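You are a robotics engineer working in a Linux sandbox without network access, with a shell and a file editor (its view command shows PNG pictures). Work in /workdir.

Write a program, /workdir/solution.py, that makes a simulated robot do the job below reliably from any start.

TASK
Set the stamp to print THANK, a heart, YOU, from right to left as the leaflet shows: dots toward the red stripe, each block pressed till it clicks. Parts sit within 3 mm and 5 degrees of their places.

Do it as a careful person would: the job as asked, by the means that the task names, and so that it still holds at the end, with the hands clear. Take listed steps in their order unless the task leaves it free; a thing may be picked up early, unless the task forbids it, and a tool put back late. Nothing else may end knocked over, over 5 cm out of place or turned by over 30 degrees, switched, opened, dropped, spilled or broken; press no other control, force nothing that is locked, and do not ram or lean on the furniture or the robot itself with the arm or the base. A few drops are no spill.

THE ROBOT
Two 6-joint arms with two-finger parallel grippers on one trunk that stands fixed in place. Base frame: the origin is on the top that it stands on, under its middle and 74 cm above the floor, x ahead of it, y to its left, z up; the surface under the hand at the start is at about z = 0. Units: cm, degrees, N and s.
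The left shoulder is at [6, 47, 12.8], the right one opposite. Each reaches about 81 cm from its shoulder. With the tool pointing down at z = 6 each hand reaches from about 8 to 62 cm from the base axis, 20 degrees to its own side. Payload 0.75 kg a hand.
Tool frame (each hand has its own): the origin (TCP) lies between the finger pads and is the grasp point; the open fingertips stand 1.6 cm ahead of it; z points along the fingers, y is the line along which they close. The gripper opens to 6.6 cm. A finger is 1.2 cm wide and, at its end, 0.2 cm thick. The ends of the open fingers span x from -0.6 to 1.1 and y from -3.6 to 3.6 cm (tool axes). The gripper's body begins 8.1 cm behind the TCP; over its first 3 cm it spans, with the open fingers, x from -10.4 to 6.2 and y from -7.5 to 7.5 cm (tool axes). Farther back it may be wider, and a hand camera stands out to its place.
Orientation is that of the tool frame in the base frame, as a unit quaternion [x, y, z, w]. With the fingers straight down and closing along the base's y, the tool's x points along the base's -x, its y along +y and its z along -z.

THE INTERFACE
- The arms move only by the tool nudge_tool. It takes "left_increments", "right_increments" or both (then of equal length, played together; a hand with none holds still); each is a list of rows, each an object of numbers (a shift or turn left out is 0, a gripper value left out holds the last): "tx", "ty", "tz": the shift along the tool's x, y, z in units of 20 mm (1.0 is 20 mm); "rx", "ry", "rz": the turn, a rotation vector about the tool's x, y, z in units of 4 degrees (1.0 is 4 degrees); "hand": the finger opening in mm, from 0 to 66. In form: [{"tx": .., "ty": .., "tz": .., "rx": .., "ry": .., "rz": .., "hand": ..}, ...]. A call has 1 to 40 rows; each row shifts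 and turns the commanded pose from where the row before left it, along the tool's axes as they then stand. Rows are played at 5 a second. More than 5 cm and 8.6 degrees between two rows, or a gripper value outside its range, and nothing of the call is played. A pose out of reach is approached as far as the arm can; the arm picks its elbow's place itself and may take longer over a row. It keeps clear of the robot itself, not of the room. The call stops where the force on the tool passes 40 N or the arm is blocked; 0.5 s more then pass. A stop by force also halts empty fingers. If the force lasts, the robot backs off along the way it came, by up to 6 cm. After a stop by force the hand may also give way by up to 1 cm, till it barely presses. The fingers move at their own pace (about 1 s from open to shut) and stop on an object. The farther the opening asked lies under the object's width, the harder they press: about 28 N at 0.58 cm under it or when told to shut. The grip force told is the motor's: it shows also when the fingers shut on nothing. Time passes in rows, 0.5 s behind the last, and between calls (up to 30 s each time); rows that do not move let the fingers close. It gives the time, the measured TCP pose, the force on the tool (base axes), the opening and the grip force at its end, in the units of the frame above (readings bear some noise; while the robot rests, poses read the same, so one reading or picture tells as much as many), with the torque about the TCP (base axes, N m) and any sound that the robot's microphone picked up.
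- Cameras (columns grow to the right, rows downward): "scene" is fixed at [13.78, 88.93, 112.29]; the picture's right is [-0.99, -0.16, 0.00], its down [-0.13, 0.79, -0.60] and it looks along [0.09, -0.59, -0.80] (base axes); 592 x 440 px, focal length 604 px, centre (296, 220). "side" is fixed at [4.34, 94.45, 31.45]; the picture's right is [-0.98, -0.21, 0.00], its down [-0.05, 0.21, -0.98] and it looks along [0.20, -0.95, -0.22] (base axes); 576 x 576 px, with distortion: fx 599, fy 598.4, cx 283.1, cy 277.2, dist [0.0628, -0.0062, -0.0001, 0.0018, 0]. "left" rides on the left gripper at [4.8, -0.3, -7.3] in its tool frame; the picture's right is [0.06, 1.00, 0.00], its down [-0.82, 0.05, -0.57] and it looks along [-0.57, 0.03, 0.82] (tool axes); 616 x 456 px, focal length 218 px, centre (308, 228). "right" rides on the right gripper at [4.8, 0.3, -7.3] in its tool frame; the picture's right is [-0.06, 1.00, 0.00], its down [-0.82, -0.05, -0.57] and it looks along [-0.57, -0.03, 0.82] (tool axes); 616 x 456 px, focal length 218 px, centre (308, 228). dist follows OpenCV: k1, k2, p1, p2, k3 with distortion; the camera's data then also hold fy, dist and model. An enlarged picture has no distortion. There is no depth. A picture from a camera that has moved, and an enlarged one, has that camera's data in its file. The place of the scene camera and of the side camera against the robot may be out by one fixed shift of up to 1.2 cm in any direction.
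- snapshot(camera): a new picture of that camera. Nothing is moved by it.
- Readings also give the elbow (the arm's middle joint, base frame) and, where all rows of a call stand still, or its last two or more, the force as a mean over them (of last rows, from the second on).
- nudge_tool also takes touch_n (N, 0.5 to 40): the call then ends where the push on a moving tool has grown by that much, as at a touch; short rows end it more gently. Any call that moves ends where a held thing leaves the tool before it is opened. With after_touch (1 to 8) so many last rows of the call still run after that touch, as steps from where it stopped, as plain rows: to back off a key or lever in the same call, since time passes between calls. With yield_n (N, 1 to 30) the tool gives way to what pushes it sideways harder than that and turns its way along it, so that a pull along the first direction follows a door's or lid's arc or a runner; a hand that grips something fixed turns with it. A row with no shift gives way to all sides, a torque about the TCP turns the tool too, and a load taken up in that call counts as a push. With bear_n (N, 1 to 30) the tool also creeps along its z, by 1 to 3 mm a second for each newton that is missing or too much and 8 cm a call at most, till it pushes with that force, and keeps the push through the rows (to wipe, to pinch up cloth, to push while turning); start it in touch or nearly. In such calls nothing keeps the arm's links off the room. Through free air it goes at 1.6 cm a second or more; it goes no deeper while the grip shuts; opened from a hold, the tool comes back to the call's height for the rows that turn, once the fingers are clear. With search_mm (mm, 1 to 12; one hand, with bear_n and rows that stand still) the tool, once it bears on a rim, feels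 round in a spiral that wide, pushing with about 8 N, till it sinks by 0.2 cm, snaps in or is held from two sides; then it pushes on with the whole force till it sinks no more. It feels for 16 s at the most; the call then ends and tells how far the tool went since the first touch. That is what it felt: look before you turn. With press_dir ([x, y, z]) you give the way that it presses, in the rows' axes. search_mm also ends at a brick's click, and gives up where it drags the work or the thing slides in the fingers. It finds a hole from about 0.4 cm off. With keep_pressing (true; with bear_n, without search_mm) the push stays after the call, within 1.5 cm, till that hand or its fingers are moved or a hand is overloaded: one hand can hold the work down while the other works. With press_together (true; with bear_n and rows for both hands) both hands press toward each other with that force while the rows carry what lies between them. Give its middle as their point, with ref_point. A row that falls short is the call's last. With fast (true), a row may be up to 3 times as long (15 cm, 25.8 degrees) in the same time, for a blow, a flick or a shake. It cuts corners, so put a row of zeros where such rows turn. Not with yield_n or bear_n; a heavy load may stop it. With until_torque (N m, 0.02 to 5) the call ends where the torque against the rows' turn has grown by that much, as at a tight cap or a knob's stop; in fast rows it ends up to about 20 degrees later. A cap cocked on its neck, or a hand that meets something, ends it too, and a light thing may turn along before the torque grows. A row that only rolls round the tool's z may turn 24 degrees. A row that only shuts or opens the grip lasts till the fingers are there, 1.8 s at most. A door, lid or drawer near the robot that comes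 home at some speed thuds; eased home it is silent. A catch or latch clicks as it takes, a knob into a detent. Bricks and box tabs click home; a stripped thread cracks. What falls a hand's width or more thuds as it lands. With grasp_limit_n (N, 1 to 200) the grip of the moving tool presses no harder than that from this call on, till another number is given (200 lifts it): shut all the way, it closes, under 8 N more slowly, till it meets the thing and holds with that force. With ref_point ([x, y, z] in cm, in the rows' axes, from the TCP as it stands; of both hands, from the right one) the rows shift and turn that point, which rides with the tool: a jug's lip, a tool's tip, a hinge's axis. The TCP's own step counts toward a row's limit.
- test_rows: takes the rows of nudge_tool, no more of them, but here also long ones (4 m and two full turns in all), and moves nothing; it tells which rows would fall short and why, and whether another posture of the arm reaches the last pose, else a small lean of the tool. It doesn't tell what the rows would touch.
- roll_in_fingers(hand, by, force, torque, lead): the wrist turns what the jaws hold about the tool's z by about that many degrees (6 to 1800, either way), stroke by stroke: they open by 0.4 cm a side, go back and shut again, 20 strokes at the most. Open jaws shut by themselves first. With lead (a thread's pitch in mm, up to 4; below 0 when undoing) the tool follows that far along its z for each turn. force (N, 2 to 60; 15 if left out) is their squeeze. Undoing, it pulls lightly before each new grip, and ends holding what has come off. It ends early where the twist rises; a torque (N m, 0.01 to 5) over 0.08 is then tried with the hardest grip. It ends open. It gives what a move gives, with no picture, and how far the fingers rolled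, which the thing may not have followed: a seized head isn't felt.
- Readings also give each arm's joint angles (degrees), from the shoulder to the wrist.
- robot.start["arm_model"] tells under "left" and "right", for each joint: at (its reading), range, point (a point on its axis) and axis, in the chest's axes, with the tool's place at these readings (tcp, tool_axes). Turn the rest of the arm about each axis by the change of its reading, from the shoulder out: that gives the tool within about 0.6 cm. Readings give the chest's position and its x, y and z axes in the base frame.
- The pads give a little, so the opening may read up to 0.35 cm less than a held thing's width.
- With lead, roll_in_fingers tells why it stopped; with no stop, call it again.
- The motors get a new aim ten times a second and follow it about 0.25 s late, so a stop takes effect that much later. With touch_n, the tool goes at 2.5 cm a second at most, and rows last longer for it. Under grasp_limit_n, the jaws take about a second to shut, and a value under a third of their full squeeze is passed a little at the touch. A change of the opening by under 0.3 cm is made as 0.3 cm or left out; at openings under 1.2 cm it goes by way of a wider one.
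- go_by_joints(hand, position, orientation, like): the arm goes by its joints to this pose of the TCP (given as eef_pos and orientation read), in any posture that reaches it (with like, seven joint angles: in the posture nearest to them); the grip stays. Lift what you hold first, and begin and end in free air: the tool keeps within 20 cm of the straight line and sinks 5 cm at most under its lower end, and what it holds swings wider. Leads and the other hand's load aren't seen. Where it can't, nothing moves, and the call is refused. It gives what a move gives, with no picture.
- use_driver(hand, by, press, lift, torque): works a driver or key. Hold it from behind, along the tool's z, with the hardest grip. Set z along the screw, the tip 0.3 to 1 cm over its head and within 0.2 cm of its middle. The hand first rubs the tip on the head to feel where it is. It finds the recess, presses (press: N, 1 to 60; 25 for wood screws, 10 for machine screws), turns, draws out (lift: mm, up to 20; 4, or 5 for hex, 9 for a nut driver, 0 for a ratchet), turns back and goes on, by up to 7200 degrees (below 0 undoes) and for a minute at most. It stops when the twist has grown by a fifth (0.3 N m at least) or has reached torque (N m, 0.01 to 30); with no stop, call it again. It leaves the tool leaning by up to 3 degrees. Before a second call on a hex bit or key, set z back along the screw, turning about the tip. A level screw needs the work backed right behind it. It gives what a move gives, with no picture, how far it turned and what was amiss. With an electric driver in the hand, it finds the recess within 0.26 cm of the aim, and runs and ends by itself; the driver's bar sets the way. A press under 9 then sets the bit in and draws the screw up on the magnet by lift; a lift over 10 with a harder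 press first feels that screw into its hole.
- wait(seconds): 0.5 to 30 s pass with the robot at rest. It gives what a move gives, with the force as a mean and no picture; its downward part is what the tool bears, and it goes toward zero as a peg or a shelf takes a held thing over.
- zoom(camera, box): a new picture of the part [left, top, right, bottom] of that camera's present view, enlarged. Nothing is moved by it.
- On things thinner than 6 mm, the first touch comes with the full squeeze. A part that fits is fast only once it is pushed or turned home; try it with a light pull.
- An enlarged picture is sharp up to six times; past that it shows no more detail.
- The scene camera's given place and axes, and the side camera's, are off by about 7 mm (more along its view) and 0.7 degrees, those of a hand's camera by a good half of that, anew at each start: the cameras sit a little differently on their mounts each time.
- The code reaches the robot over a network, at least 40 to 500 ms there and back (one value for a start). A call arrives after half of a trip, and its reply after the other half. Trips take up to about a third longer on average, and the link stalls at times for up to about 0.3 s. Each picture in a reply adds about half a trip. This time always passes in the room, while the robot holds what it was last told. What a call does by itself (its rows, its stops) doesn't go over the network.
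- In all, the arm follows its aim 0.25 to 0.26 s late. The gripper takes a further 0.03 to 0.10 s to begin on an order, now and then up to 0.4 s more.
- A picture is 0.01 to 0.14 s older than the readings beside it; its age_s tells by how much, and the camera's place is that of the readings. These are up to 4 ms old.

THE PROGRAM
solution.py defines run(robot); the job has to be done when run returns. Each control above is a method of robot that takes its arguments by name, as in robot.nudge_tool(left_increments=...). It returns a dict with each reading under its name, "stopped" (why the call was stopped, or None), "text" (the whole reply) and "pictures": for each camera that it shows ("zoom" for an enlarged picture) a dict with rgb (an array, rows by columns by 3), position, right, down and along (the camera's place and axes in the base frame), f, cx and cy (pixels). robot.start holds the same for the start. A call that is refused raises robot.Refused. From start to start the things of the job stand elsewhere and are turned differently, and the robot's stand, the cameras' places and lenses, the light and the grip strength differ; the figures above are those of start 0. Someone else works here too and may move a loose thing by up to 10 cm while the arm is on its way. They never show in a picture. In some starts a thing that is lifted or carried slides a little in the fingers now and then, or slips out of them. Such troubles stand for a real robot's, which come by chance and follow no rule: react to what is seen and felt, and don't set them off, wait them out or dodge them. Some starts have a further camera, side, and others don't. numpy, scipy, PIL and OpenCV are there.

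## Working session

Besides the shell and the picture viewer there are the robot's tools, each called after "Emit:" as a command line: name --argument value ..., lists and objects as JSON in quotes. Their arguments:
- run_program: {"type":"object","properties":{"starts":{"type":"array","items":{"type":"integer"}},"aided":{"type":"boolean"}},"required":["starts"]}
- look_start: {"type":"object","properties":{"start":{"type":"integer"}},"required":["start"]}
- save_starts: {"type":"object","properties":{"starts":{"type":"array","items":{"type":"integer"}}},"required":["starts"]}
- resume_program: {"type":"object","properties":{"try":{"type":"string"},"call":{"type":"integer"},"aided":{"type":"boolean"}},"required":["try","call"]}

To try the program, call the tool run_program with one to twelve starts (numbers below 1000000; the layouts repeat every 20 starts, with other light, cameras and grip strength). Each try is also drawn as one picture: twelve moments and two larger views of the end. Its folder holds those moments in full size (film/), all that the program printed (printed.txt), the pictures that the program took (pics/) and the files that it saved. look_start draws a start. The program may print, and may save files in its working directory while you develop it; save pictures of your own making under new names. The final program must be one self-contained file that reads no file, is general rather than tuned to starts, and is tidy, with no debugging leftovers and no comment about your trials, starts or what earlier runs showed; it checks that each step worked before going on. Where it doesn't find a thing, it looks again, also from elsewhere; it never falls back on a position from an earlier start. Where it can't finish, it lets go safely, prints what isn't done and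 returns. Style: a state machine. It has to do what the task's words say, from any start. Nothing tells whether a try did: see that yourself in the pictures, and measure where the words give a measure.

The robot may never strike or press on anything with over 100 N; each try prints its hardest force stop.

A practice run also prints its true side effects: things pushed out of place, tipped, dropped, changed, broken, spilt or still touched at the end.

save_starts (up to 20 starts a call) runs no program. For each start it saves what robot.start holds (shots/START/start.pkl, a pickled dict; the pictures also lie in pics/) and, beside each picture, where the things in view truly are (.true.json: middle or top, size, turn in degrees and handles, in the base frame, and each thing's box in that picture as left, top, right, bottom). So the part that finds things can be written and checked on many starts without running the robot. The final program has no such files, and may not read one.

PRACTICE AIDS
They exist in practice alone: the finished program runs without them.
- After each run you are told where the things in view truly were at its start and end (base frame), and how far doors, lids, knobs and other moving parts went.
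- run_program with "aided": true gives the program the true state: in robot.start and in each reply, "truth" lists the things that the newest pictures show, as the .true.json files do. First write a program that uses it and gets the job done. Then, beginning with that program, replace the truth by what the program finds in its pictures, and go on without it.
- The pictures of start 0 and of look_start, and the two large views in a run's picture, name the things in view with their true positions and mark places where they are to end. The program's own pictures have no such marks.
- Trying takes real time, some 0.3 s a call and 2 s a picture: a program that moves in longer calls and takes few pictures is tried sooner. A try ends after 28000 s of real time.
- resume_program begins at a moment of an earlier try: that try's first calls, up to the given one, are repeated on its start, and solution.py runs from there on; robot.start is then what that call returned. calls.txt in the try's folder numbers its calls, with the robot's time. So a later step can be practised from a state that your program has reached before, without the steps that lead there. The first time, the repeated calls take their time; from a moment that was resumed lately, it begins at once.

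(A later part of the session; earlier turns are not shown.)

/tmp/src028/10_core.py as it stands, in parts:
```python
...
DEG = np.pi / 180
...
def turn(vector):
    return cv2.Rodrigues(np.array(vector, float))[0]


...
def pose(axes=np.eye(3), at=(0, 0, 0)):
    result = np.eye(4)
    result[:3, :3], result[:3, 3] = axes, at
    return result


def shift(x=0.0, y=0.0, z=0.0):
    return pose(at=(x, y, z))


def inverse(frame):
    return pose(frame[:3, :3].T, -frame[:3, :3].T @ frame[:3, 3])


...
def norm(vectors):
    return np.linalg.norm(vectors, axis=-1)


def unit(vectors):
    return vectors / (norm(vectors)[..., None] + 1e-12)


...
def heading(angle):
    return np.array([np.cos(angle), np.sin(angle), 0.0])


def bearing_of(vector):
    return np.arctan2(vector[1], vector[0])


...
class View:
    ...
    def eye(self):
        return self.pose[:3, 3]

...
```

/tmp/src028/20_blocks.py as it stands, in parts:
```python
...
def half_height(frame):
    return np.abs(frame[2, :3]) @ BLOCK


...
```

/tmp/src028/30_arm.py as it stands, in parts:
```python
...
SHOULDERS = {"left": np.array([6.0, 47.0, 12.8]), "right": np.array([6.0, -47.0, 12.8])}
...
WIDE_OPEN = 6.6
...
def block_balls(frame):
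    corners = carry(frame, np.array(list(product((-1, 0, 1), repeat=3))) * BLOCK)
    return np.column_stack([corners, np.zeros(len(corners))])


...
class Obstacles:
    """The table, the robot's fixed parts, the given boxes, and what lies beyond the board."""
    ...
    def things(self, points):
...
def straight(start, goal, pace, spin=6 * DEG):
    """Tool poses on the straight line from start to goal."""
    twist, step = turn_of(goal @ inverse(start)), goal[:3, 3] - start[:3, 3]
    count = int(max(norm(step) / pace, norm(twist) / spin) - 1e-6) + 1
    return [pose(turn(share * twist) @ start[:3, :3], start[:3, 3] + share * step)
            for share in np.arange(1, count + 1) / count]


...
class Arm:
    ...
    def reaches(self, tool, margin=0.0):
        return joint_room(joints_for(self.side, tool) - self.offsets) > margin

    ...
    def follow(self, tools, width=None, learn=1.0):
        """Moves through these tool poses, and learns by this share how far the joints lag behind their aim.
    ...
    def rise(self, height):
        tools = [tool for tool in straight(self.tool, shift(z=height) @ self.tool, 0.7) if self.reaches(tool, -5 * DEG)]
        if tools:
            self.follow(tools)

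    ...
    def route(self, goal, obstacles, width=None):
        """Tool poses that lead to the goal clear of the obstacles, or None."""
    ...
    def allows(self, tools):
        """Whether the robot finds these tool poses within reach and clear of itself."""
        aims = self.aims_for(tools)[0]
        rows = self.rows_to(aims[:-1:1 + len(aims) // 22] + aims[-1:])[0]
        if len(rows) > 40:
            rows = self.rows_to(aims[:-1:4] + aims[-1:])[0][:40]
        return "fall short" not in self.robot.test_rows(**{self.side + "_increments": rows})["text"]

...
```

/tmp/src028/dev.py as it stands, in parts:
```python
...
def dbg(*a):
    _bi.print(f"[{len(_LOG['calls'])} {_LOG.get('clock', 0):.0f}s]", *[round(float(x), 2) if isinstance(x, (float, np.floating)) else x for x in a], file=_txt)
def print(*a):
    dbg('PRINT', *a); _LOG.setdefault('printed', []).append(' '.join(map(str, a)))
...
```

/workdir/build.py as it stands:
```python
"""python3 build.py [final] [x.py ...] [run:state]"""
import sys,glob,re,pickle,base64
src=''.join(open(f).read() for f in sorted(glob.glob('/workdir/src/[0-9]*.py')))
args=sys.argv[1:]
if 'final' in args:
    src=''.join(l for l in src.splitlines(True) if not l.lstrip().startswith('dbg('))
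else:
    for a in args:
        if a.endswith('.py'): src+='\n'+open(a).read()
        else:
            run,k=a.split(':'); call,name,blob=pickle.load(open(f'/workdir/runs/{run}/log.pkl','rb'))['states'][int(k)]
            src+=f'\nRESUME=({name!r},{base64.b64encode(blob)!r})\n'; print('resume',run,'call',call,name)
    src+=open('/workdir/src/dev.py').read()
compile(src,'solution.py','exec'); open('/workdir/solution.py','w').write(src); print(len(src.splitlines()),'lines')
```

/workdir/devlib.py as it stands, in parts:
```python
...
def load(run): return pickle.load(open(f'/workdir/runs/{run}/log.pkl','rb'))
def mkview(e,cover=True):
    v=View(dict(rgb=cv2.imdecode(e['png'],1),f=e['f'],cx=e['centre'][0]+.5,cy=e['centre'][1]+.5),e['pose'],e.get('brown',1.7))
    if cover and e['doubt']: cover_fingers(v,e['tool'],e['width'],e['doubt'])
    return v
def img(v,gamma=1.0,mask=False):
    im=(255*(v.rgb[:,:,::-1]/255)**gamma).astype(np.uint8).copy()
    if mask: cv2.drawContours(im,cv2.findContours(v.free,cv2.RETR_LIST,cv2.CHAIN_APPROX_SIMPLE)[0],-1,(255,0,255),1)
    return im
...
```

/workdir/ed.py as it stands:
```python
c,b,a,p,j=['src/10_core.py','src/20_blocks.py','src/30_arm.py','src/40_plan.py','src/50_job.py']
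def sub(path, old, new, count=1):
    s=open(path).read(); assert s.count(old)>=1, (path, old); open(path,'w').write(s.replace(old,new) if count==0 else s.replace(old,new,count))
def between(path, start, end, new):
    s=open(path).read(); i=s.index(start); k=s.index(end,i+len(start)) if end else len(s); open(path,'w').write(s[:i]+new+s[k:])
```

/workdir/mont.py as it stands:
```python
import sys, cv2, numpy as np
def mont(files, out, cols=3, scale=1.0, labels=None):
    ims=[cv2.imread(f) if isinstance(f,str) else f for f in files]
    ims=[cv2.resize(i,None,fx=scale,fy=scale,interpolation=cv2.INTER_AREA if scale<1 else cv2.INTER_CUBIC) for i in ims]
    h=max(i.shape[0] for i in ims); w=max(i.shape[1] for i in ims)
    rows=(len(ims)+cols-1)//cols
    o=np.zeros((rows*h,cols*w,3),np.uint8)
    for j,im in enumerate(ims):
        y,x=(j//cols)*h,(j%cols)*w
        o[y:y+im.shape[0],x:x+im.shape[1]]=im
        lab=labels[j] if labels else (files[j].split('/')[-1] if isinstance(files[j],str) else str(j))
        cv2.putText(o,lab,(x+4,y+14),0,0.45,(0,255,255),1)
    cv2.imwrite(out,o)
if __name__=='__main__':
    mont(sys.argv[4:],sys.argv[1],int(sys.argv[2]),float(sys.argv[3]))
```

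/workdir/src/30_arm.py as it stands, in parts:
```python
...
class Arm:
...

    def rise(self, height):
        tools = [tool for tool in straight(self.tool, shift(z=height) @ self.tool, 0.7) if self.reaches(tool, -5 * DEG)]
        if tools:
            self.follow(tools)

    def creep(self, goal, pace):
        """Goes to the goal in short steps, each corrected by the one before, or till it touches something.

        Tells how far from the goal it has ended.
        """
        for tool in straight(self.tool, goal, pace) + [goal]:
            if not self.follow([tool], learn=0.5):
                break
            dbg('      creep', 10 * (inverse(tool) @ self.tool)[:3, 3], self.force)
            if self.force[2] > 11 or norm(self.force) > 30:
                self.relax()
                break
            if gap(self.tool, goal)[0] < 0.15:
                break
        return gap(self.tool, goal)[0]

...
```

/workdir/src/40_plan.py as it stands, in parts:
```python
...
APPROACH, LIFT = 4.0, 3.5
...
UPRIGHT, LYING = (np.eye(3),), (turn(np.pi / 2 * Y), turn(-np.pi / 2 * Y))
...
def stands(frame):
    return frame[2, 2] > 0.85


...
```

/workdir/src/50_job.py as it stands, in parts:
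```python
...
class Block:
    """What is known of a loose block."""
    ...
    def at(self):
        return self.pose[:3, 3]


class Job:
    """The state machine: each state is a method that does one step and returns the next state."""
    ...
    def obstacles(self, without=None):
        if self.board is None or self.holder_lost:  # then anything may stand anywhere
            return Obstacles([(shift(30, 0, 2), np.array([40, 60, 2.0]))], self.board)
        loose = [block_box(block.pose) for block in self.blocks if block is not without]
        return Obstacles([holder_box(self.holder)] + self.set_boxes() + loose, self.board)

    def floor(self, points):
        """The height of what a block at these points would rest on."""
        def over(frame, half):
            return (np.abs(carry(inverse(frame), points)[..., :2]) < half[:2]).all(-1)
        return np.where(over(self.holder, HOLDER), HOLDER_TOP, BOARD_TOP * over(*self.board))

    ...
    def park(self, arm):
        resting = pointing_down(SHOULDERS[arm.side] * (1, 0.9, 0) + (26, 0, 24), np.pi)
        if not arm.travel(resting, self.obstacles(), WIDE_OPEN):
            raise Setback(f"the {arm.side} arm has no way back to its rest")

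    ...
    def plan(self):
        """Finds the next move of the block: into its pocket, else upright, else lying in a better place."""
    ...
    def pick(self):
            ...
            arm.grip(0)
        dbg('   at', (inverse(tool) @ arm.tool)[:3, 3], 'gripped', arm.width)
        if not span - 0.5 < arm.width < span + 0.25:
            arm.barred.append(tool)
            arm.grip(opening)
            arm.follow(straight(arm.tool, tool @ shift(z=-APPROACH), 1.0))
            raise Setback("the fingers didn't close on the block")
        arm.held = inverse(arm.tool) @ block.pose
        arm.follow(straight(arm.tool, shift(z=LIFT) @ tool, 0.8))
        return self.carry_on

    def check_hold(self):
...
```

```bash
cd /workdir && cut -c1-250 runs/029_start101/dev.txt | sed -n 1,140p
```

```text
[0 0s] == 1 pick
[0 0s] pick None left lean 30 2.4 4.4 2.3 goal [33.11 32.19  1.7 ]
[1 0s]   < test_rows None ["left hand would fall short: row 26, 27, 28, 29 (row 26: the arm would meet the robot's body; short by 2.2 cm and 0.0 degrees; no clear posture reaches the last pose from here)"]
[1 0s]    no way
[1 0s] == 3 pick
[1 0s] pick None left lean 15 2.4 4.4 2.49 goal [33.13 34.18  1.7 ]
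[2 0s]   < test_rows None ["left hand would fall short: row 22, 23, 24, 25 (row 22: the arm would meet the robot's body; short by 1.9 cm and 1.0 degrees; no clear posture reaches the last pose from here)"]
[2 0s]    no way
[2 0s] == 5 pick
[2 0s] pick None left lean 45 2.4 4.4 2.58 goal [33.13 34.18  1.7 ]
[3 0s]   < test_rows None ["left hand would fall short: row 28, 29, 30, 31 (row 28: the arm would meet the robot's body; short by 1.5 cm and 0.0 degrees; no clear posture reaches the last pose from here)"]
[3 0s]    no way
[3 0s] == 7 pick
[3 0s] pick None left lean 38 2.4 5.48 2.1 goal [33.15 36.18  1.7 ]
[4 0s]   < test_rows None ["left hand would fall short: row 20 (row 20: the arm would meet the robot's body; short by 2.5 cm and 0.0 degrees; no clear posture reaches the last pose from here; it does with the tool turned by [27.0, 1.0, 14.0] degrees 
[4 0s]    no way
[4 0s] == 9 pick
[4 0s] pick None left lean 15 2.4 5.48 2.52 goal [33.11 32.19  1.7 ]
[5 0s]   < test_rows None ["left hand would fall short: row 17, 18 (row 17: the arm would meet the robot's body; short by 0.8 cm and 1.0 degrees; no clear posture reaches the last pose from here)"]
[5 0s]    no way
[5 0s] == 11 pick
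[5 0s] pick None left lean 45 2.4 4.24 2.73 goal [33.09 30.19  2.2 ]
[6 0s]   < test_rows None ["left hand would fall short: row 25, 26 (row 25: the arm would meet the robot's body; short by 0.5 cm and 0.0 degrees; no clear posture reaches the last pose from here)"]
[6 0s]    no way
[6 0s] == 13 pick
[6 0s] pick None left lean 30 2.4 5.04 1.82 goal [33.13 34.18  1.7 ]
[7 0s]   < test_rows None ["left hand would fall short: row 22, 23, 24 (row 22: the arm would meet the robot's body; short by 3.1 cm and 0.0 degrees; no clear posture reaches the last pose from here)"]
[7 0s]    no way
[7 0s] == 15 pick
[7 0s] pick None left lean 52 2.4 5.48 1.59 goal [33.15 36.18  2.2 ]
[10 1218s]    view 0 None [-1.18 37.7   1.03] [0.95 0.33 0.  ] tilt 0 None
[11 1218s]    approach True False 0.13 0.21 True
[13 1220s]    near (array([ 0.01, -0.03,  0.02]), 0)
[14 1221s]       creep [ 0.2  -0.37  0.88] [-0.5 -1.3  3.8]
[15 1222s]       creep [-0.09 -0.3  -1.12] [-0.5 -0.2  3.7]
[16 1223s]       creep [0.4  0.75 0.01] [-1.8  0.5  3.6]
[17 1224s]       creep [-1.08  0.35 -2.76] [-4.2 -2.8  8. ]
[18 1226s]       creep [-2.44  0.22 -5.83] [-5.8 -1.1 19.9]
[19 1226s]    at [-0.25  0.04 -0.56] gripped 5.48
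[21 1229s] SETBACK pick the fingers didn't close on the block
[21 1229s] == 16 recover
[23 1232s] == 18 examine
[26 1236s]    view 3 None [-1.22 37.84  0.94] [ 0.94  0.33 -0.  ] tilt 0 None
[29 1239s]    view 4 None [-1.37 37.76  0.77] [ 0.94  0.34 -0.  ] tilt 0 None
[32 1243s]    view 5 None [-0.93 37.79  1.15] [ 0.95  0.32 -0.  ] tilt 0 None
[35 1246s]    view 6 None [-1.15 37.81  1.02] [ 0.94  0.33 -0.  ] tilt 0 None
[35 1246s] == 21 pick
[35 1246s] pick None left lean 15 2.4 5.04 2.31 goal [33.11 32.19  1.7 ]
[36 1246s]   < test_rows None ["left hand would fall short: row 4, 5, 6, 7, 8, 9, 10, 11, 12, 13 (row 4: the arm would meet the robot's body; short by 1.3 cm and 5.0 degrees; no clear posture reaches the last pose from here)"]
[36 1246s]    no way
[36 1246s] == 23 pick
[36 1246s] pick None left lean 38 3.0 5.82 3.0 goal [33.15 36.18  1.7 ]
[37 1246s]   < test_rows None ["left hand would fall short: row 21 (row 21: the arm would meet the robot's body; short by 4.2 cm and 0.0 degrees; no clear posture reaches the last pose from here)"]
[37 1246s]    no way
[37 1246s] == 25 pick
[37 1246s] pick None left lean 15 3.0 5.82 3.26 goal [33.13 34.18  1.7 ]
[38 1246s]   < test_rows None ["left hand would fall short: row 6, 7, 8, 9, 10, 11, 12, 13, 14, 15, 17, 19 (row 6: the arm would meet the robot's body; short by 0.8 cm and 5.0 degrees; no clear posture reaches the last pose from here)"]
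[38 1246s]    no way
[38 1246s] == 27 pick
[38 1246s] pick None left lean 15 2.4 3.74 3.28 goal [33.11 32.19  1.7 ]
[39 1246s]   < test_rows None ["left hand would fall short: row 3, 4, 5, 6, 7, 8, 9, 10, 11 (row 3: the arm would meet the robot's body; short by 1.6 cm and 4.0 degrees; no clear posture reaches the last pose from here)"]
[39 1246s]    no way
[39 1246s] == 29 pick
[39 1246s] pick None left lean 15 2.4 3.74 3.3 goal [33.13 34.18  1.7 ]
[40 1246s]   < test_rows None ["left hand would fall short: row 9, 10, 11, 12, 13, 14, 15, 16, 17, 18, 19, 20, 21, 22, 23, 24, 25, 26, 27, 35 (row 9: the arm would meet the robot's body; short by 0.5 cm and 6.0 degrees; no clear posture reaches the l
[40 1246s]    no way
[40 1246s] == 31 pick
[40 1246s] pick None left lean 15 3.0 5.53 3.53 goal [33.09 30.19  1.7 ]
[41 1246s]   < test_rows None ["left hand would fall short: row 6, 7, 8, 9, 10, 11, 12, 13 (row 6: the arm would meet the robot's body; short by 1.4 cm and 6.0 degrees; no clear posture reaches the last pose from here)"]
[41 1246s]    no way
[41 1246s] SETBACK plan no way to take the block was found
[41 1246s] == 33 recover
[42 1275s] == 35 examine
[45 1278s]    view 7 None [-1.07 37.83  1.04] [ 0.95  0.32 -0.  ] tilt 0 None
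[48 1282s]    view 8 None [-1.14 37.84  0.97] [ 0.94  0.33 -0.  ] tilt 0 None
[51 1286s]    view 9 None [-1.42 37.75  0.71] [ 0.94  0.34 -0.  ] tilt 0 None
[51 1286s] == 37 search
[51 1286s] == 38 survey
[89 1347s] new block 0.59 [18.37  8.15  3.95]
[89 1347s] new block 0.43 [ 9.69 34.22  1.18]
[89 1347s] == 40 examine
[94 1387s]    view 22 nothing at [18.37  8.15  3.95]
[97 1391s]    view 23 nothing at [18.37  8.15  3.95]
[97 1391s] == 42 examine
[100 1398s]    view 24 nothing at [ 9.69 34.22  1.18]
[103 1407s]    view 25 nothing at [ 9.69 34.22  1.18]
[103 1407s] == 44 examine
[106 1411s]    view 26 None [-1.29 37.82  0.9 ] [ 0.94  0.33 -0.  ] tilt 0 None
[109 1414s]    view 27 None [-1.17 37.81  0.97] [ 0.94  0.33 -0.  ] tilt 0 None
[112 1417s]    view 28 None [-1.41 37.79  0.74] [ 0.95  0.32 -0.  ] tilt 0 None
[112 1417s] == 47 pick
[112 1417s] pick None left lean 30 2.4 3.1 3.39 goal [35.13 34.16  1.7 ]
[113 1417s]   < test_rows None ["left hand would fall short: row 22, 23 (row 22: the arm would meet the robot's body; short by 1.5 cm and 3.0 degrees; no clear posture reaches the last pose from here)"]
[113 1417s]    no way
[113 1417s] == 49 pick
[113 1417s] pick None left lean 15 2.4 4.4 2.3 goal [31.11 32.2   1.7 ]
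[114 1417s]   < test_rows None ["left hand would fall short: row 19, 20, 21 (row 19: the arm would meet the robot's body; short by 1.4 cm and 1.0 degrees; no clear posture reaches the last pose from here)"]
[114 1417s]    no way
[114 1417s] == 51 pick
[114 1417s] pick None left lean 45 2.4 4.4 2.5 goal [35.13 34.16  1.7 ]
[115 1417s]   < test_rows None ["left hand would fall short: row 22, 23 (row 22: the arm would meet the robot's body; short by 1.4 cm and 4.0 degrees; no clear posture reaches the last pose from here)"]
[115 1417s]    no way
[115 1417s] == 53 pick
[115 1417s] pick None left lean 30 2.4 5.48 2.15 goal [33.13 34.18  1.7 ]
[116 1417s]   < test_rows None ["left hand would fall short: row 22 (row 22: the arm would meet the robot's body; short by 1.5 cm and 1.0 degrees; no clear posture reaches the last pose from here; it does with the tool turned by [14.0, 1.0, 6.0] degr
[116 1417s]    no way
[116 1417s] == 55 pick
[116 1417s] pick None left lean 15 2.4 5.48 2.42 goal [33.07 28.19  1.7 ]
[117 1417s]   < test_rows None ["left hand would fall short: row 21, 22 (row 21: the arm would meet the robot's body; short by 0.5 cm and 1.0 degrees; no clear posture reaches the last pose from here)"]
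[117 1417s]    no way
[117 1417s] == 57 pick
[117 1417s] pick None left lean 45 2.4 5.48 2.17 goal [31.11 32.2   1.7 ]
[120 1434s]    view 29 None [-1.18 37.66  1.05] [0.95 0.33 0.  ] tilt 0 None
[121 1434s]    approach True False 0.41 0.14 True
[123 1436s]    near (array([ 0.01,  0.01, -0.  ]), 0)
[124 1437s]       creep [0.57 0.23 1.24] [-1.7 -1.8  2. ]
[125 1438s]       creep [ 0.31  0.28 -0.12] [-1.4 -1.2  2.8]
[126 1439s]       creep [ 0.16  0.   -0.09] [-1.  -0.8  3.3]
[127 1440s]       creep [ 0.14  0.38 -0.26] [-2.  -1.4  1.6]
[128 1441s]       creep [-0.55  0.25 -0.62] [-0.1 -1.5  2.8]
[129 1443s]    at [-0.04 -0.01 -0.01] gripped 2.29
[130 1444s]   < nudge_tool None ["left hand out of reach, approached as far as the arm can: row 1 (row 1: the arm would meet the robot's body; short by 1.1 cm and 2.0 degrees)"]
[130 1444s] == 58 carry_on
[131 1444s]       held fit 0.85 149 0.19
[131 1444s]    held 32 [ 0.81 -0.02  2.  ] moved [ 0.57 -0.04  0.6 ] [ 23.     0.72 -21.72]
[131 1444s] == 59 put_down
[132 1444s]   < test_rows None ["left hand would fall short: row 1, 2 (row 1: the arm would meet the robot's body; short by 2.3 cm and 1.0 degrees; another posture of the arm reaches the last pose)"]
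[132 1444s] == 60 carry_on
[133 1444s]       held fit 0.9 159 1.21
[133 1444s]    held 33 [ 0.81 -0.02  2.01] moved [-0. -0.  0.] [ 0.12 -0.    0.08]
[133 1444s] == 61 put_down
[134 1444s]   < test_rows None ["left hand would fall short: row 1, 2 (row 1: the arm would meet the robot's body; short by 2.3 cm and 1.0 degrees; another posture of the arm reaches the last pose)"]
[134 1444s] == 62 carry_on
[135 1444s]       held fit 0.91 161 1.23
[135 1444s]    held 34 [ 0.81 -0.02  2.01] moved [ 0. -0. -0.] [ 0.24 -0.04  0.14]
[135 1444s] == 63 put_down
[136 1444s]   < test_rows None ["left hand would fall short: row 1, 2 (row 1: the arm would meet the robot's body; short by 1.8 cm and 1.0 degrees; another posture of the arm reaches the last pose)"]
[136 1444s] == 64 carry_on
[137 1444s]       held fit 0.89 157 1.2
[137 1444s]    held 35 [ 0.81 -0.02  2.01] moved [-0.  0.  0.] [-0.3   0.02 -0.05]
```

View /workdir/runs/029_start101/film.png

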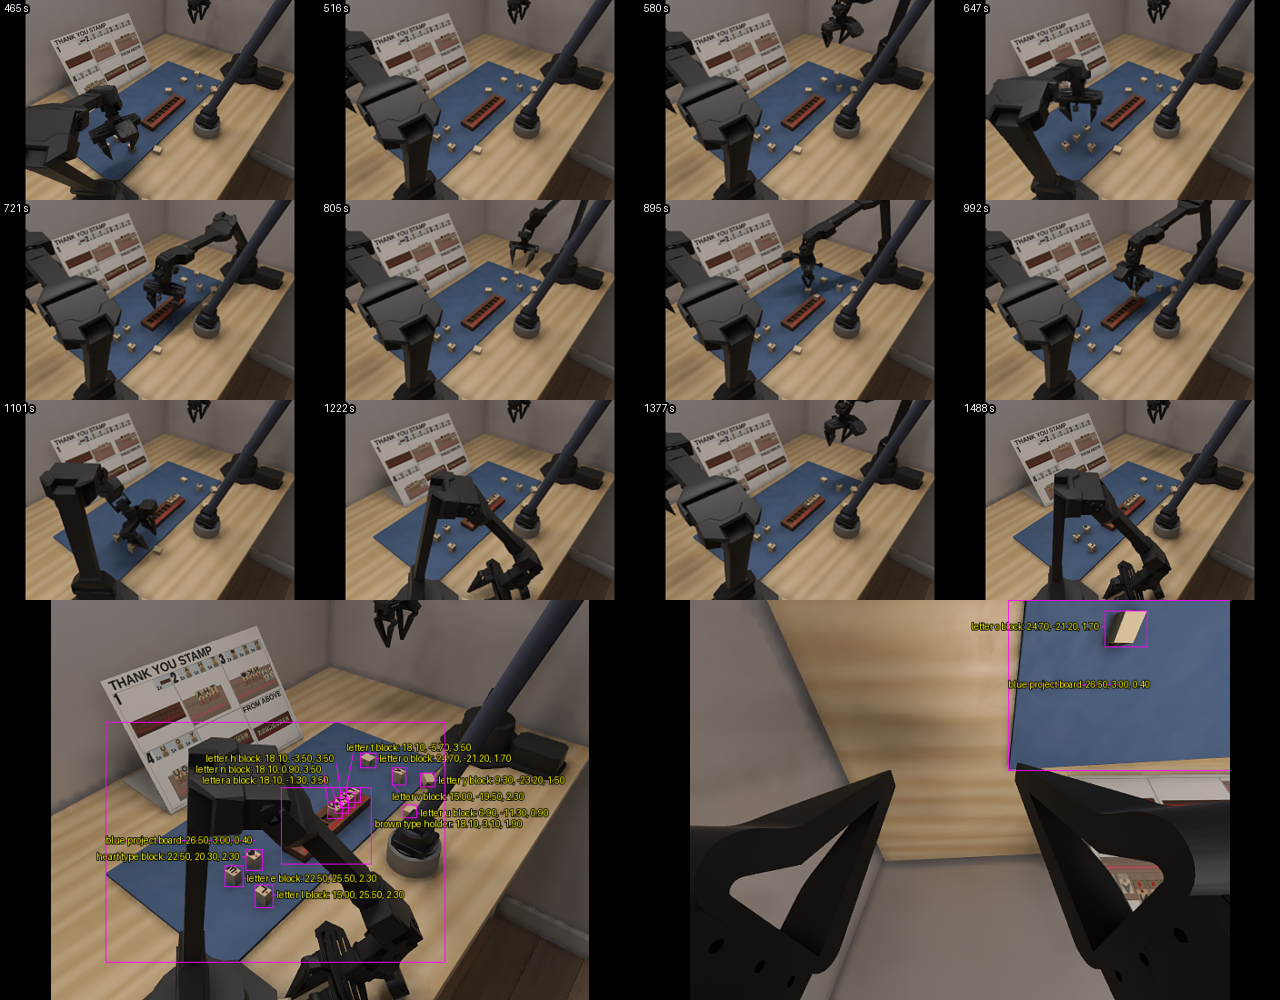

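```bash
cd /workdir && cat > t48.py <<'E'
from devlib import *
L=load('029_start101')
for i in list(range(126,134))+list(range(len(L['calls'])-6,len(L['calls']))):
    n,k,r=L['calls'][i]
    rows=k.get('left_increments')
    print(i+1,n,len(rows or []),r.get('left_eef_pos'),r.get('left_gripper_width'),r.get('left_contact_force'),r.get('left_joint angles'))
    if rows and i in (129,131): print('   ',[np.round([x.get(a,0) for a in ('tx','ty','tz','rx','ry','rz')],2) for x in rows[:6]])
    if i in (129,131): print(r['text'][:900])
ims=[img(mkview(L['views'][n],False),.7) for n in (0,2,29,30,31,32)]
cv2.imwrite('/tmp/m.png',np.vstack([np.hstack(ims[:3]),np.hstack(ims[3:])]))
E
python3 t48.py; grep -c . runs/029_start101/dev.txt; grep "SETBACK\|let_go\|give_up\|nudge" runs/029_start101/dev.txt | tail -12 | cut -c1-220
```

```text
127 nudge_tool 2 [-2.0, 37.14, 2.94] 5.48 [-2.0, -1.4, 1.6] [128.2, 8.9, 0.0, 137.2, 0.5, 80.7, 0.6]
128 nudge_tool 2 [-1.83, 37.36, 2.57] 5.48 [-0.1, -1.5, 2.8] [128.2, 9.1, 0.0, 138.0, 0.6, 79.5, 1.0]
129 nudge_tool 1 [-1.83, 37.42, 2.54] 2.29 [0.0, -1.5, 2.0] [128.2, 9.1, 0.0, 138.1, 0.6, 79.4, 1.1]
130 nudge_tool 6 [-1.83, 37.43, 2.54] 2.29 [0.9, -0.7, 2.0] [128.2, 9.1, 0.0, 138.1, 0.6, 79.4, 1.1]
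    [array([ 0.19, -0.03, -0.56,  0.03, -0.4 ,  0.16]), array([ 0.27,  0.03, -0.24, -0.06, -0.  ,  0.05]), array([ 0.27, -0.01, -0.24, -0.01, -0.  ,  0.04]), array([ 0.27, -0.01, -0.24, -0.01, -0.  ,  0.04]), array([ 0.27, -0.01, -0.24, -0.01, -0.  ,  0.05]), array([0., 0., 0., 0., 0., 0.])]
clock: 1443.6
left_eef_pos: [-1.83, 37.43, 2.54]
left_orientation: [0.821, 0.412, 0.356, -0.173]
left_contact_force: [0.9, -0.7, 2.0]
left_ft_torque: [-0.04, 0.0, -0.07]
left_gripper_width: 2.29
left_gripper_force: 32.8
left_joint angles: [128.2, 9.1, 0.0, 138.1, 0.6, 79.4, 1.1]
left_elbow: [-0.6, 38.62, 41.48]
left hand out of reach, approached as far as the arm can: row 1 (row 1: the arm would meet the robot's body; short by 1.1 cm and 2.0 degrees)
right_eef_pos: [32.11, -41.7, 24.23]
right_orientation: [0.011, 1.0, 0.009, 0.011]
right_contact_force: [1.1, -0.1, -0.2]
right_ft_torque: [-0.02, -0.01, 0.0]
right_gripper_width: 6.57
right_gripper_force: 0.0
right_joint angles: [10.9, -18.5, 0.0, 106.5, 0.8, 90.6, 12.1]
right_elbow: [2.2, -47.7, 43.1]
left joints allow a turn about the tool's z of: [10.0, 0.0]
chest position: [-0.01, -0.01, 12.79]
chest axes: [[1.0, 0.0, 0.0], [0.0, 1.0, 0
131 zoom 0 None None None None
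132 test_rows 37 None None None None
    [array([ 0.74, -0.01, -0.83,  0.04, -0.18,  0.17]), array([ 1.32,  0.29, -1.49,  0.98,  0.11, -1.05]), array([-0.19,  0.54, -0.36,  1.39, -0.22, -1.48]), array([-0.25,  0.48, -0.4 ,  1.39, -0.22, -1.48]), array([-0.26,  0.54, -0.4 ,  1.38, -0.18, -1.5 ]), array([-0.31,  0.47, -0.45,  1.38, -0.18, -1.5 ])]
left hand would fall short: row 1, 2 (row 1: the arm would meet the robot's body; short by 2.3 cm and 1.0 degrees; another posture of the arm reaches the last pose)
133 zoom 0 None None None None
134 test_rows 39 None None None None
225 test_rows 24 None None None None
226 test_rows 25 None None None None
227 test_rows 20 None None None None
228 test_rows 20 None None None None
229 test_rows 25 None None None None
230 test_rows 3 None None None None
359
[21 1229s] SETBACK pick the fingers didn't close on the block
[41 1246s] SETBACK plan no way to take the block was found
[130 1444s]   < nudge_tool None ["left hand out of reach, approached as far as the arm can: row 1 (row 1: the arm would meet the robot's body; short by 1.1 cm and 2.0 degrees)"]
[219 1444s] == 147 give_up
[230 1444s] SETBACK let_go there is no free spot for the block
```

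View /tmp/m.png

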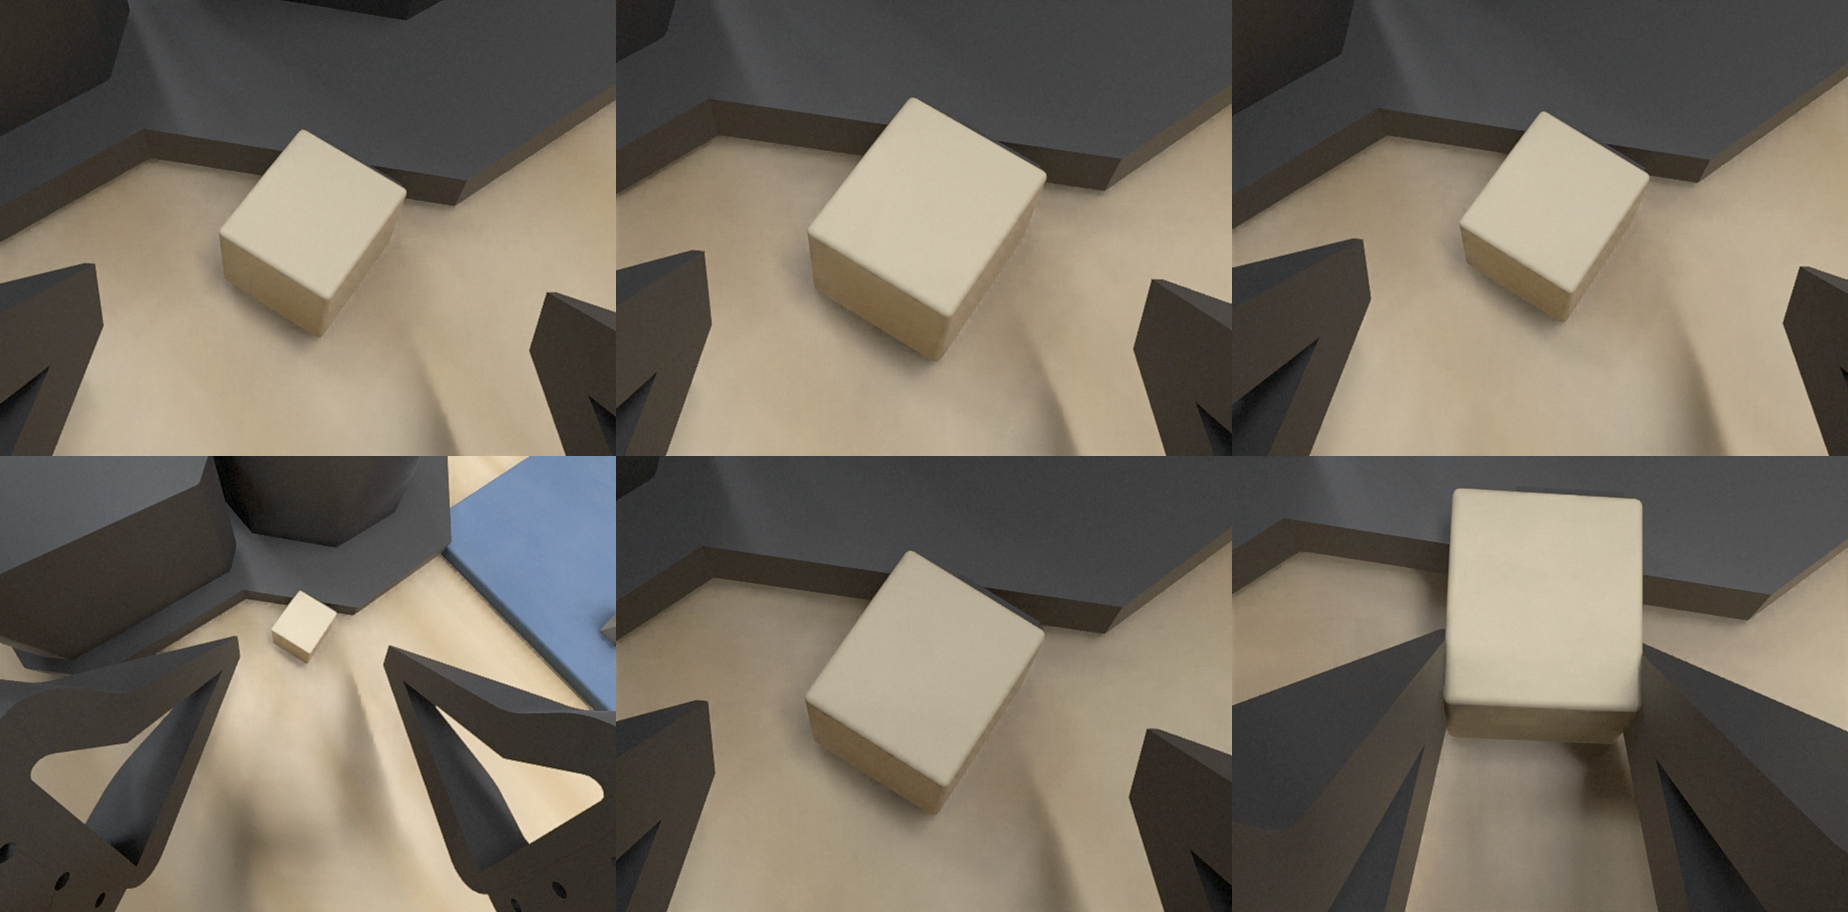

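```bash
cd /workdir && sed -n 889,894p runs/029_start101/calls.txt && cat > x7.py <<'E'

def run(robot):
    r = robot.wait(seconds=0.5)
    R = Rotation.from_quat(r['left_orientation']).as_matrix()
    out = unit((np.array(r['left_eef_pos']) - SHOULDERS['left']) * (X + Y)); tan = np.cross(Z, out)
    def test(name, v, n=1, **k):
        t = R.T @ v / 2
        rows = [dict(tx=t[0], ty=t[1], tz=t[2], **k)] * n
        dbg(name, n, k, robot._r.test_rows(left_increments=rows)['text'][:170])
    for d in (0, 0.3, 1, 2.5, 4.8):
        for name, v in (('out', out), ('up', Z), ('back', -R[:, 2]), ('out+', unit(out + .3 * Z)), ('tan', tan), ('-tan', -tan)):
            test(f'{name} {d}', d * v)
    test('out', 0.5 * out, 8); test('back', -0.5 * R[:, 2], 8); test('back open', -1 * R[:, 2], 3, hand=44); test('out long', 12 * out); test('back long', -12 * R[:, 2])
    for name, v in (('out', 2 * out), ('back', -4.5 * R[:, 2])):
        t = R.T @ v / 2
        r = robot.nudge_tool(left_increments=[dict(tx=t[0], ty=t[1], tz=t[2]), {}]); dbg('MOVED', name, r['left_eef_pos'], r['left_gripper_width'])
    robot.snapshot(camera='left')
E
python3 build.py x7.py
```

```text
889 1440.3 s nudge_tool
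890 1441.3 s nudge_tool
891 1442.8 s nudge_tool
892 1443.6 s nudge_tool
893 1443.8 s zoom
894 1445.3 s test_rows
2081 lines
```

Emit:
resume_program --try "029_start101" --call 891

```text
start 101: the program ran to its end; ended at 1451 s after 39 calls; force stops 0; side effects: type k is still touched; picture: runs/030_start101/film.png
truly, at the start (base frame, cm): letter a block middle [22.5, 30.7, 2.3], turned -90.0 degrees; heart type block middle [22.5, 20.3, 2.3], turned -90.0 degrees; letter k block middle [5.1, 31.3, 0.9], turned -156.0 degrees; letter n block middle [8.0, 20.1, 0.9], turned -158.0 degrees; letter h block middle [25.3, -9.6, 1.7], turned 43.0 degrees; letter o block middle [24.7, -21.2, 1.7], turned -179.0 degrees; letter t block middle [22.8, -30.2, 1.7], turned 115.0 degrees; letter u block middle [6.9, -11.3, 0.9], turned -175.0 degrees; letter y block middle [9.4, -23.2, 1.5], turned -180.0 degrees; blue project board middle [26.5, 3.0, 0.4], turned -90.0 degrees; letter e block middle [22.5, 25.5, 2.3], turned -90.0 degrees; letter v block middle [15.0, -19.5, 2.3], turned -90.0 degrees; brown type holder middle [18.0, 3.0, 1.9], turned -90.0 degrees; letter l block middle [15.0, 25.5, 2.3], turned -90.0 degrees; stamp leaflet middle [55.8, -1.0, 13.3], turned -93.0 degrees
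truly, at the end (base frame, cm): letter a block middle [18.1, -1.3, 3.5], turned -90.0 degrees; heart type block middle [22.5, 20.3, 2.3], turned -90.0 degrees; letter k block middle [-4.0, 34.7, 3.5], turned -125.0 degrees; letter n block middle [18.1, 0.9, 3.5], turned -90.0 degrees; letter h block middle [18.1, -3.5, 3.5], turned -90.0 degrees; letter o block middle [24.7, -21.2, 1.7], turned -179.0 degrees; letter t block middle [18.1, -5.7, 3.5], turned -90.0 degrees; letter u block middle [6.9, -11.3, 0.9], turned -175.0 degrees; letter y block middle [9.3, -23.2, 1.5], turned -180.0 degrees; letter l block middle [15.0, 25.5, 2.3], turned -90.0 degrees; letter e block middle [22.5, 25.5, 2.3], turned -90.0 degrees; letter v block middle [15.0, -19.5, 2.3], turned -90.0 degrees; brown type holder middle [18.1, 3.1, 1.9], turned -90.0 degrees; blue project board middle [26.5, 3.0, 0.4], turned -90.0 degrees
real 12 cpu 0 views 0
```

```bash
cd /workdir && cut -c1-200 runs/030_start101/dev.txt
```

```text
[1 1444s] out 0 1 {} every row is in reach
[1 1444s] up 0 1 {} every row is in reach
[1 1444s] back 0 1 {} every row is in reach
[1 1444s] out+ 0 1 {} every row is in reach
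[1 1444s] tan 0 1 {} every row is in reach
[1 1444s] -tan 0 1 {} every row is in reach
[1 1444s] out 0.3 1 {} every row is in reach
[1 1444s] up 0.3 1 {} every row is in reach
[1 1444s] back 0.3 1 {} every row is in reach
[1 1444s] out+ 0.3 1 {} every row is in reach
[1 1444s] tan 0.3 1 {} every row is in reach
[1 1444s] -tan 0.3 1 {} every row is in reach
[1 1444s] out 1 1 {} every row is in reach
[1 1444s] up 1 1 {} left hand would fall short: row 1 (row 1: the arm would meet the robot's body; short by 1.0 cm and 0.0 degrees; no clear posture reaches the last pose from here)
[1 1444s] back 1 1 {} every row is in reach
[1 1444s] out+ 1 1 {} every row is in reach
[1 1444s] tan 1 1 {} every row is in reach
[1 1444s] -tan 1 1 {} left hand would fall short: row 1 (row 1: the arm would meet the robot's body; short by 0.5 cm and 0.0 degrees; another posture of the arm reaches the last pose)
[1 1444s] out 2.5 1 {} every row is in reach
[1 1444s] up 2.5 1 {} left hand would fall short: row 1 (row 1: the arm would meet the robot's body; short by 2.5 cm and 0.0 degrees; no clear posture reaches the last pose from here)
[1 1444s] back 2.5 1 {} every row is in reach
[1 1444s] out+ 2.5 1 {} every row is in reach
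[1 1444s] tan 2.5 1 {} every row is in reach
[1 1444s] -tan 2.5 1 {} left hand would fall short: row 1 (row 1: the arm would meet the robot's body; short by 2.1 cm and 0.0 degrees; another posture of the arm reaches the last pose)
[1 1444s] out 4.8 1 {} every row is in reach
[1 1444s] up 4.8 1 {} left hand would fall short: row 1 (row 1: the arm would meet the robot's body; short by 4.9 cm and 0.0 degrees; no clear posture reaches the last pose from here)
[1 1444s] back 4.8 1 {} every row is in reach
[1 1444s] out+ 4.8 1 {} every row is in reach
[1 1444s] tan 4.8 1 {} every row is in reach
[1 1444s] -tan 4.8 1 {} left hand would fall short: row 1 (row 1: the arm would meet the robot's body; short by 4.3 cm and 0.0 degrees; no clear posture reaches the last pose from here)
[1 1444s] out 8 {} every row is in reach
[1 1444s] back 8 {} every row is in reach
[1 1444s] back open 3 {'hand': 44} every row is in reach
[1 1444s] out long 1 {} every row is in reach
[1 1444s] back long 1 {} every row is in reach
[2 1450s] MOVED out [-2.71, 36.41, 2.52] 2.29
[3 1451s] MOVED back [-4.82, 33.71, 5.17] 2.29
```

```bash
cd /workdir && python3 - <<'E'
from ed import *
between(a,'    def rise(self, height):','    def creep','''    def rise(self, height):
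        """Goes straight up; back along the fingers where the robot's own body is in the way of that."""
        for goal in (shift(z=height) @ self.tool, self.tool @ shift(z=-height)):
            tools = [tool for tool in straight(self.tool, goal, 0.7) if self.reaches(tool, -5 * DEG)]
            if not tools or self.follow(tools):
                break

''')
sub(j,'''        arm.follow(straight(arm.tool, shift(z=LIFT) @ tool, 0.8))
        return self.carry_on
''','''        arm.rise(LIFT)
        return self.carry_on
''')
E
grep -n "\.rise(" src/*.py; python3 build.py 029_start101:56
```

```text
src/50_job.py:423:        arm.rise(LIFT)
src/50_job.py:575:        arm.rise(3.6 - self.foot()[2])
src/50_job.py:597:        arm.rise(APPROACH + 0.5)
src/50_job.py:642:        arm.rise(3)
src/50_job.py:658:            arm.rise(3.5)
src/50_job.py:689:                arm.rise(APPROACH)
resume 029_start101 call 117 plan
2067 lines
```

Emit:
resume_program --try "029_start101" --call 879

```text
start 101: the program ran to its end; ended at 2185 s after 524 calls; force stops 0; side effects: none; picture: runs/031_start101/film.png
truly, at the start (base frame, cm): letter a block middle [22.5, 30.7, 2.3], turned -90.0 degrees; heart type block middle [22.5, 20.3, 2.3], turned -90.0 degrees; letter k block middle [5.1, 31.3, 0.9], turned -156.0 degrees; letter n block middle [8.0, 20.1, 0.9], turned -158.0 degrees; letter h block middle [25.3, -9.6, 1.7], turned 43.0 degrees; letter o block middle [24.7, -21.2, 1.7], turned -179.0 degrees; letter t block middle [22.8, -30.2, 1.7], turned 115.0 degrees; letter u block middle [6.9, -11.3, 0.9], turned -175.0 degrees; letter y block middle [9.4, -23.2, 1.5], turned -180.0 degrees; blue project board middle [26.5, 3.0, 0.4],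 turned -90.0 degrees; letter e block middle [22.5, 25.5, 2.3], turned -90.0 degrees; letter v block middle [15.0, -19.5, 2.3], turned -90.0 degrees; brown type holder middle [18.0, 3.0, 1.9], turned -90.0 degrees; letter l block middle [15.0, 25.5, 2.3], turned -90.0 degrees; stamp leaflet middle [55.8, -1.0, 13.3], turned -93.0 degrees
truly, at the end (base frame, cm): letter a block middle [18.2, -1.5, 3.5], turned -90.0 degrees; heart type block middle [18.2, 5.1, 3.5], turned -90.0 degrees; letter k block middle [18.2, 2.9, 3.5], turned -90.0 degrees; letter n block middle [18.2, 0.7, 3.5], turned -90.0 degrees; letter h block middle [18.2, -3.7, 3.5], turned -90.0 degrees; letter o block middle [18.2, 9.5, 3.5], turned -90.0 degrees; letter t block middle [18.2, -5.9, 3.5], turned -90.0 degrees; letter u block middle [18.2, 11.7, 3.5], turned -90.0 degrees; letter y block middle [18.2, 7.3, 3.5], turned -90.0 degrees; letter e block middle [22.5, 25.5, 2.3], turned -90.0 degrees; letter l block middle [15.0, 25.5, 2.3], turned -90.0 degrees; letter v block middle [15.0, -19.5, 2.3], turned -90.0 degrees
real 830 cpu 110 views 122 All nine blocks are set and have clicked.
```

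```bash
cd /workdir; grep -v "creep\|step\|press \|held fit" runs/031_start101/dev.txt | cut -c1-200 | sed -n 1,50p; grep -c SETBACK runs/031_start101/dev.txt; grep "SETBACK\|MISS" runs/031_start101/dev.txt
```

```text
[0 0s] == 1 pick
[0 0s] pick None left lean 45 2.4 5.48 2.17 goal [31.11 32.2   1.7 ]
[3 1434s]    view 0 None [-1.18 37.68  1.03] [0.95 0.33 0.  ] tilt 0 None
[4 1434s]    approach True False 0.39 0.11 True
[6 1437s]    near (array([ 0.  , -0.02,  0.03]), 0)
[12 1444s]    at [-0.04 -0.03 -0.01] gripped 2.29
[13 1444s]   < nudge_tool None ["left hand out of reach, approached as far as the arm can: row 1 (row 1: the arm would meet the robot's body; short by 1.0 cm and 1.0 degrees)"]
[14 1446s] == 2 carry_on
[15 1446s]    held 3 [0.69 0.03 1.87] moved [ 0.45 -0.    0.46] [ 20.21   0.55 -19.9 ]
[15 1446s] == 3 put_down
[19 1455s]    held 5 [0.68 0.02 1.87] moved [-0.01 -0.01  0.01] [-0.28 -0.09  0.  ]
[24 1462s]    down [0.09 0.11 0.02] [ 1.2 -0.6  3.4]
[28 1466s]    view 6 None [33.2  34.36  1.47] [ 0.25  0.97 -0.  ] tilt 0 None
[28 1466s] == 5 search
[28 1466s] == 6 survey
[66 1529s] new block 0.54 [18.25 11.49  3.88]
[66 1529s] new block 0.47 [ 9.12 34.83  0.76]
[66 1529s] new block 0.44 [ 43.41 -21.92   1.71]
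[66 1529s] == 8 examine
[69 1565s]    view 19 nothing at [ 43.41 -21.92   1.71]
[72 1569s]    view 20 nothing at [ 43.41 -21.92   1.71]
[72 1569s] == 10 examine
[77 1579s]    view 21 nothing at [18.25 11.49  3.88]
[80 1583s]    view 22 nothing at [18.25 11.49  3.88]
[80 1583s] == 12 examine
[83 1588s]    view 23 K [33.2  34.42  1.49] [ 0.25  0.97 -0.  ] tilt 0 K
[83 1588s] == 14 examine
[84 1588s]   < test_rows None ["left hand would fall short: row 21, 22, 23, 24 (row 21: the arm would meet the robot's body; short by 1.3 cm and 5.0 degrees; no clear posture reaches the last pose fro
[87 1593s]    view 24 nothing at [ 9.12 34.83  0.76]
[88 1593s]   < test_rows None ["left hand would fall short: row 20, 21, 22, 23, 24, 25, 26, 27 (row 20: the arm would meet the robot's body; short by 0.8 cm and 7.0 degrees; no clear posture reaches t
[91 1600s]    view 25 nothing at [ 9.12 34.83  0.76]
[91 1600s] == 17 pick
[91 1600s] pick K left lean 38 2.4 4.4 1.35 goal [31.09 30.21  2.2 ]
[94 1610s]    view 26 K [33.21 34.42  1.45] [ 0.26  0.97 -0.  ] tilt 0 K
[95 1610s]    approach True False 0.04 0.25 True
[97 1613s]    near (array([-0.01, -0.02,  0.01]), 0)
[104 1620s]    at [0.04 0.03 0.02] gripped 2.29
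[105 1622s] == 18 carry_on
[106 1622s]    held 29 [0.19 0.01 1.38] moved [ 0.03  0.03 -0.01] [ 0.35 -0.52 -0.02]
[106 1622s] == 19 put_down
[110 1630s]    held 31 [0.19 0.01 1.36] moved [-0.   -0.   -0.02] [-0.09  0.94  0.13]
[115 1636s]    down [0.06 0.   0.07] [-6.1  0.   2.2]
[119 1641s]    view 32 K [31.13 30.17  1.93] [ 0. -0.  1.] tilt 0 K
[119 1641s] == 22 pick
[119 1641s] pick K left lean 0 2.4 4.4 0.82 goal None
[122 1646s]    view 33 K [31.17 30.16  2.05] [0. 0. 1.] tilt 0 K
[123 1646s]    approach True False 0.12 0.35 True
[125 1649s]    near (array([-0.01, -0.03, -0.01]), 0)
[131 1656s]    at [ 0.03 -0.04  0.05] gripped 2.29
[132 1657s] == 23 carry_on
0
[305 1892s]    MISS [ 1.3   0.8  -1.27]
[480 2130s]    MISS [1.14 1.53 0.23]
```

```bash
cd /workdir && cat > x8.py <<'E'

def run(robot):
    job = Job(robot)
    for arm in job.arms: job.park(arm)
    rng = np.random.default_rng(int(abs(robot.start['pictures']['scene']['position'][0]) * 1e6) % 99991)
    yb = rng.uniform(-4, 4)
    job.holder = pose(turn(-np.pi / 2 * Z), (18, yb, 3.0)); job.board = (job.holder @ shift(0, 8.5, -2.6), np.array([36, 16.5, .4]))
    job.home = 4; res = []
    for arm in job.arms: arm.offsets = rng.normal(0, 1, 6) * np.array([1, 1, 1, 2.5, 1.5, 2]) * DEG
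    for it in range(16):
        for _ in range(999):
            kind = ('base', 'base', 'base', 'post')[it % 4]; sgn = rng.choice((-1, 1))
            if kind == 'base': at = SHOULDERS['left'] * (1, 1, 0) + rng.uniform(11.3, 15.5) * heading(rng.uniform(-140, -15) * DEG)
            else: at = rng.uniform(6.3, 9.5) * heading(rng.uniform(0, 115) * DEG)
            at[1] *= sgn
            f = pose(turn(rng.uniform(0, 7) * Z) @ (np.eye(3) if rng.random() < .15 else LYING[0]), at)
            pts = block_balls(f)[:, :3]; fl = job.floor(pts); f[2, 3] = fl.max() + half_height(f); pts = block_balls(f)[:, :3]
            if np.ptp(fl) == 0 and fl.max() < 1 and Obstacles([], job.board).things(pts).min() > 0.15: break
        b = Block(f); b.letter = 'K'; b.end_known = b.examined = True; job.blocks = [b]; job.block = b; out = 'NONE'; n = 0
        for rnd in range(3):
            job.setbacks = rnd
            for arm in job.arms: arm.barred = []
            while True:
                try: job.plan()
                except Setback: break
                arm, held, span, opening, _ = job.grasp; tool = f @ inverse(held); goal = tool @ shift(z=-APPROACH); n += 1
                tools = arm.route(goal, job.obstacles(), WIDE_OPEN)
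                if tools is not None and arm.allows(tools + [tool]): out = 'ok'; break
                arm.barred.append(tool)
            if out == 'ok': break
        near = min(norm((at - s)[:2]) for s in SHOULDERS.values()) if kind == 'base' else norm(at)
        dbg('CASE', out, kind, f[:3, 3], 'r', near, 'dir', round(bearing_of(f[:3, 2]) / DEG), 'stands', stands(f), 'round', rnd, 'tried', n, 'skew', round(np.arccos(min(1, np.abs(job.grasp.held[1, :3]).max())) / DEG) if n else None)
E
python3 build.py x8.py
```

```text
2098 lines
```

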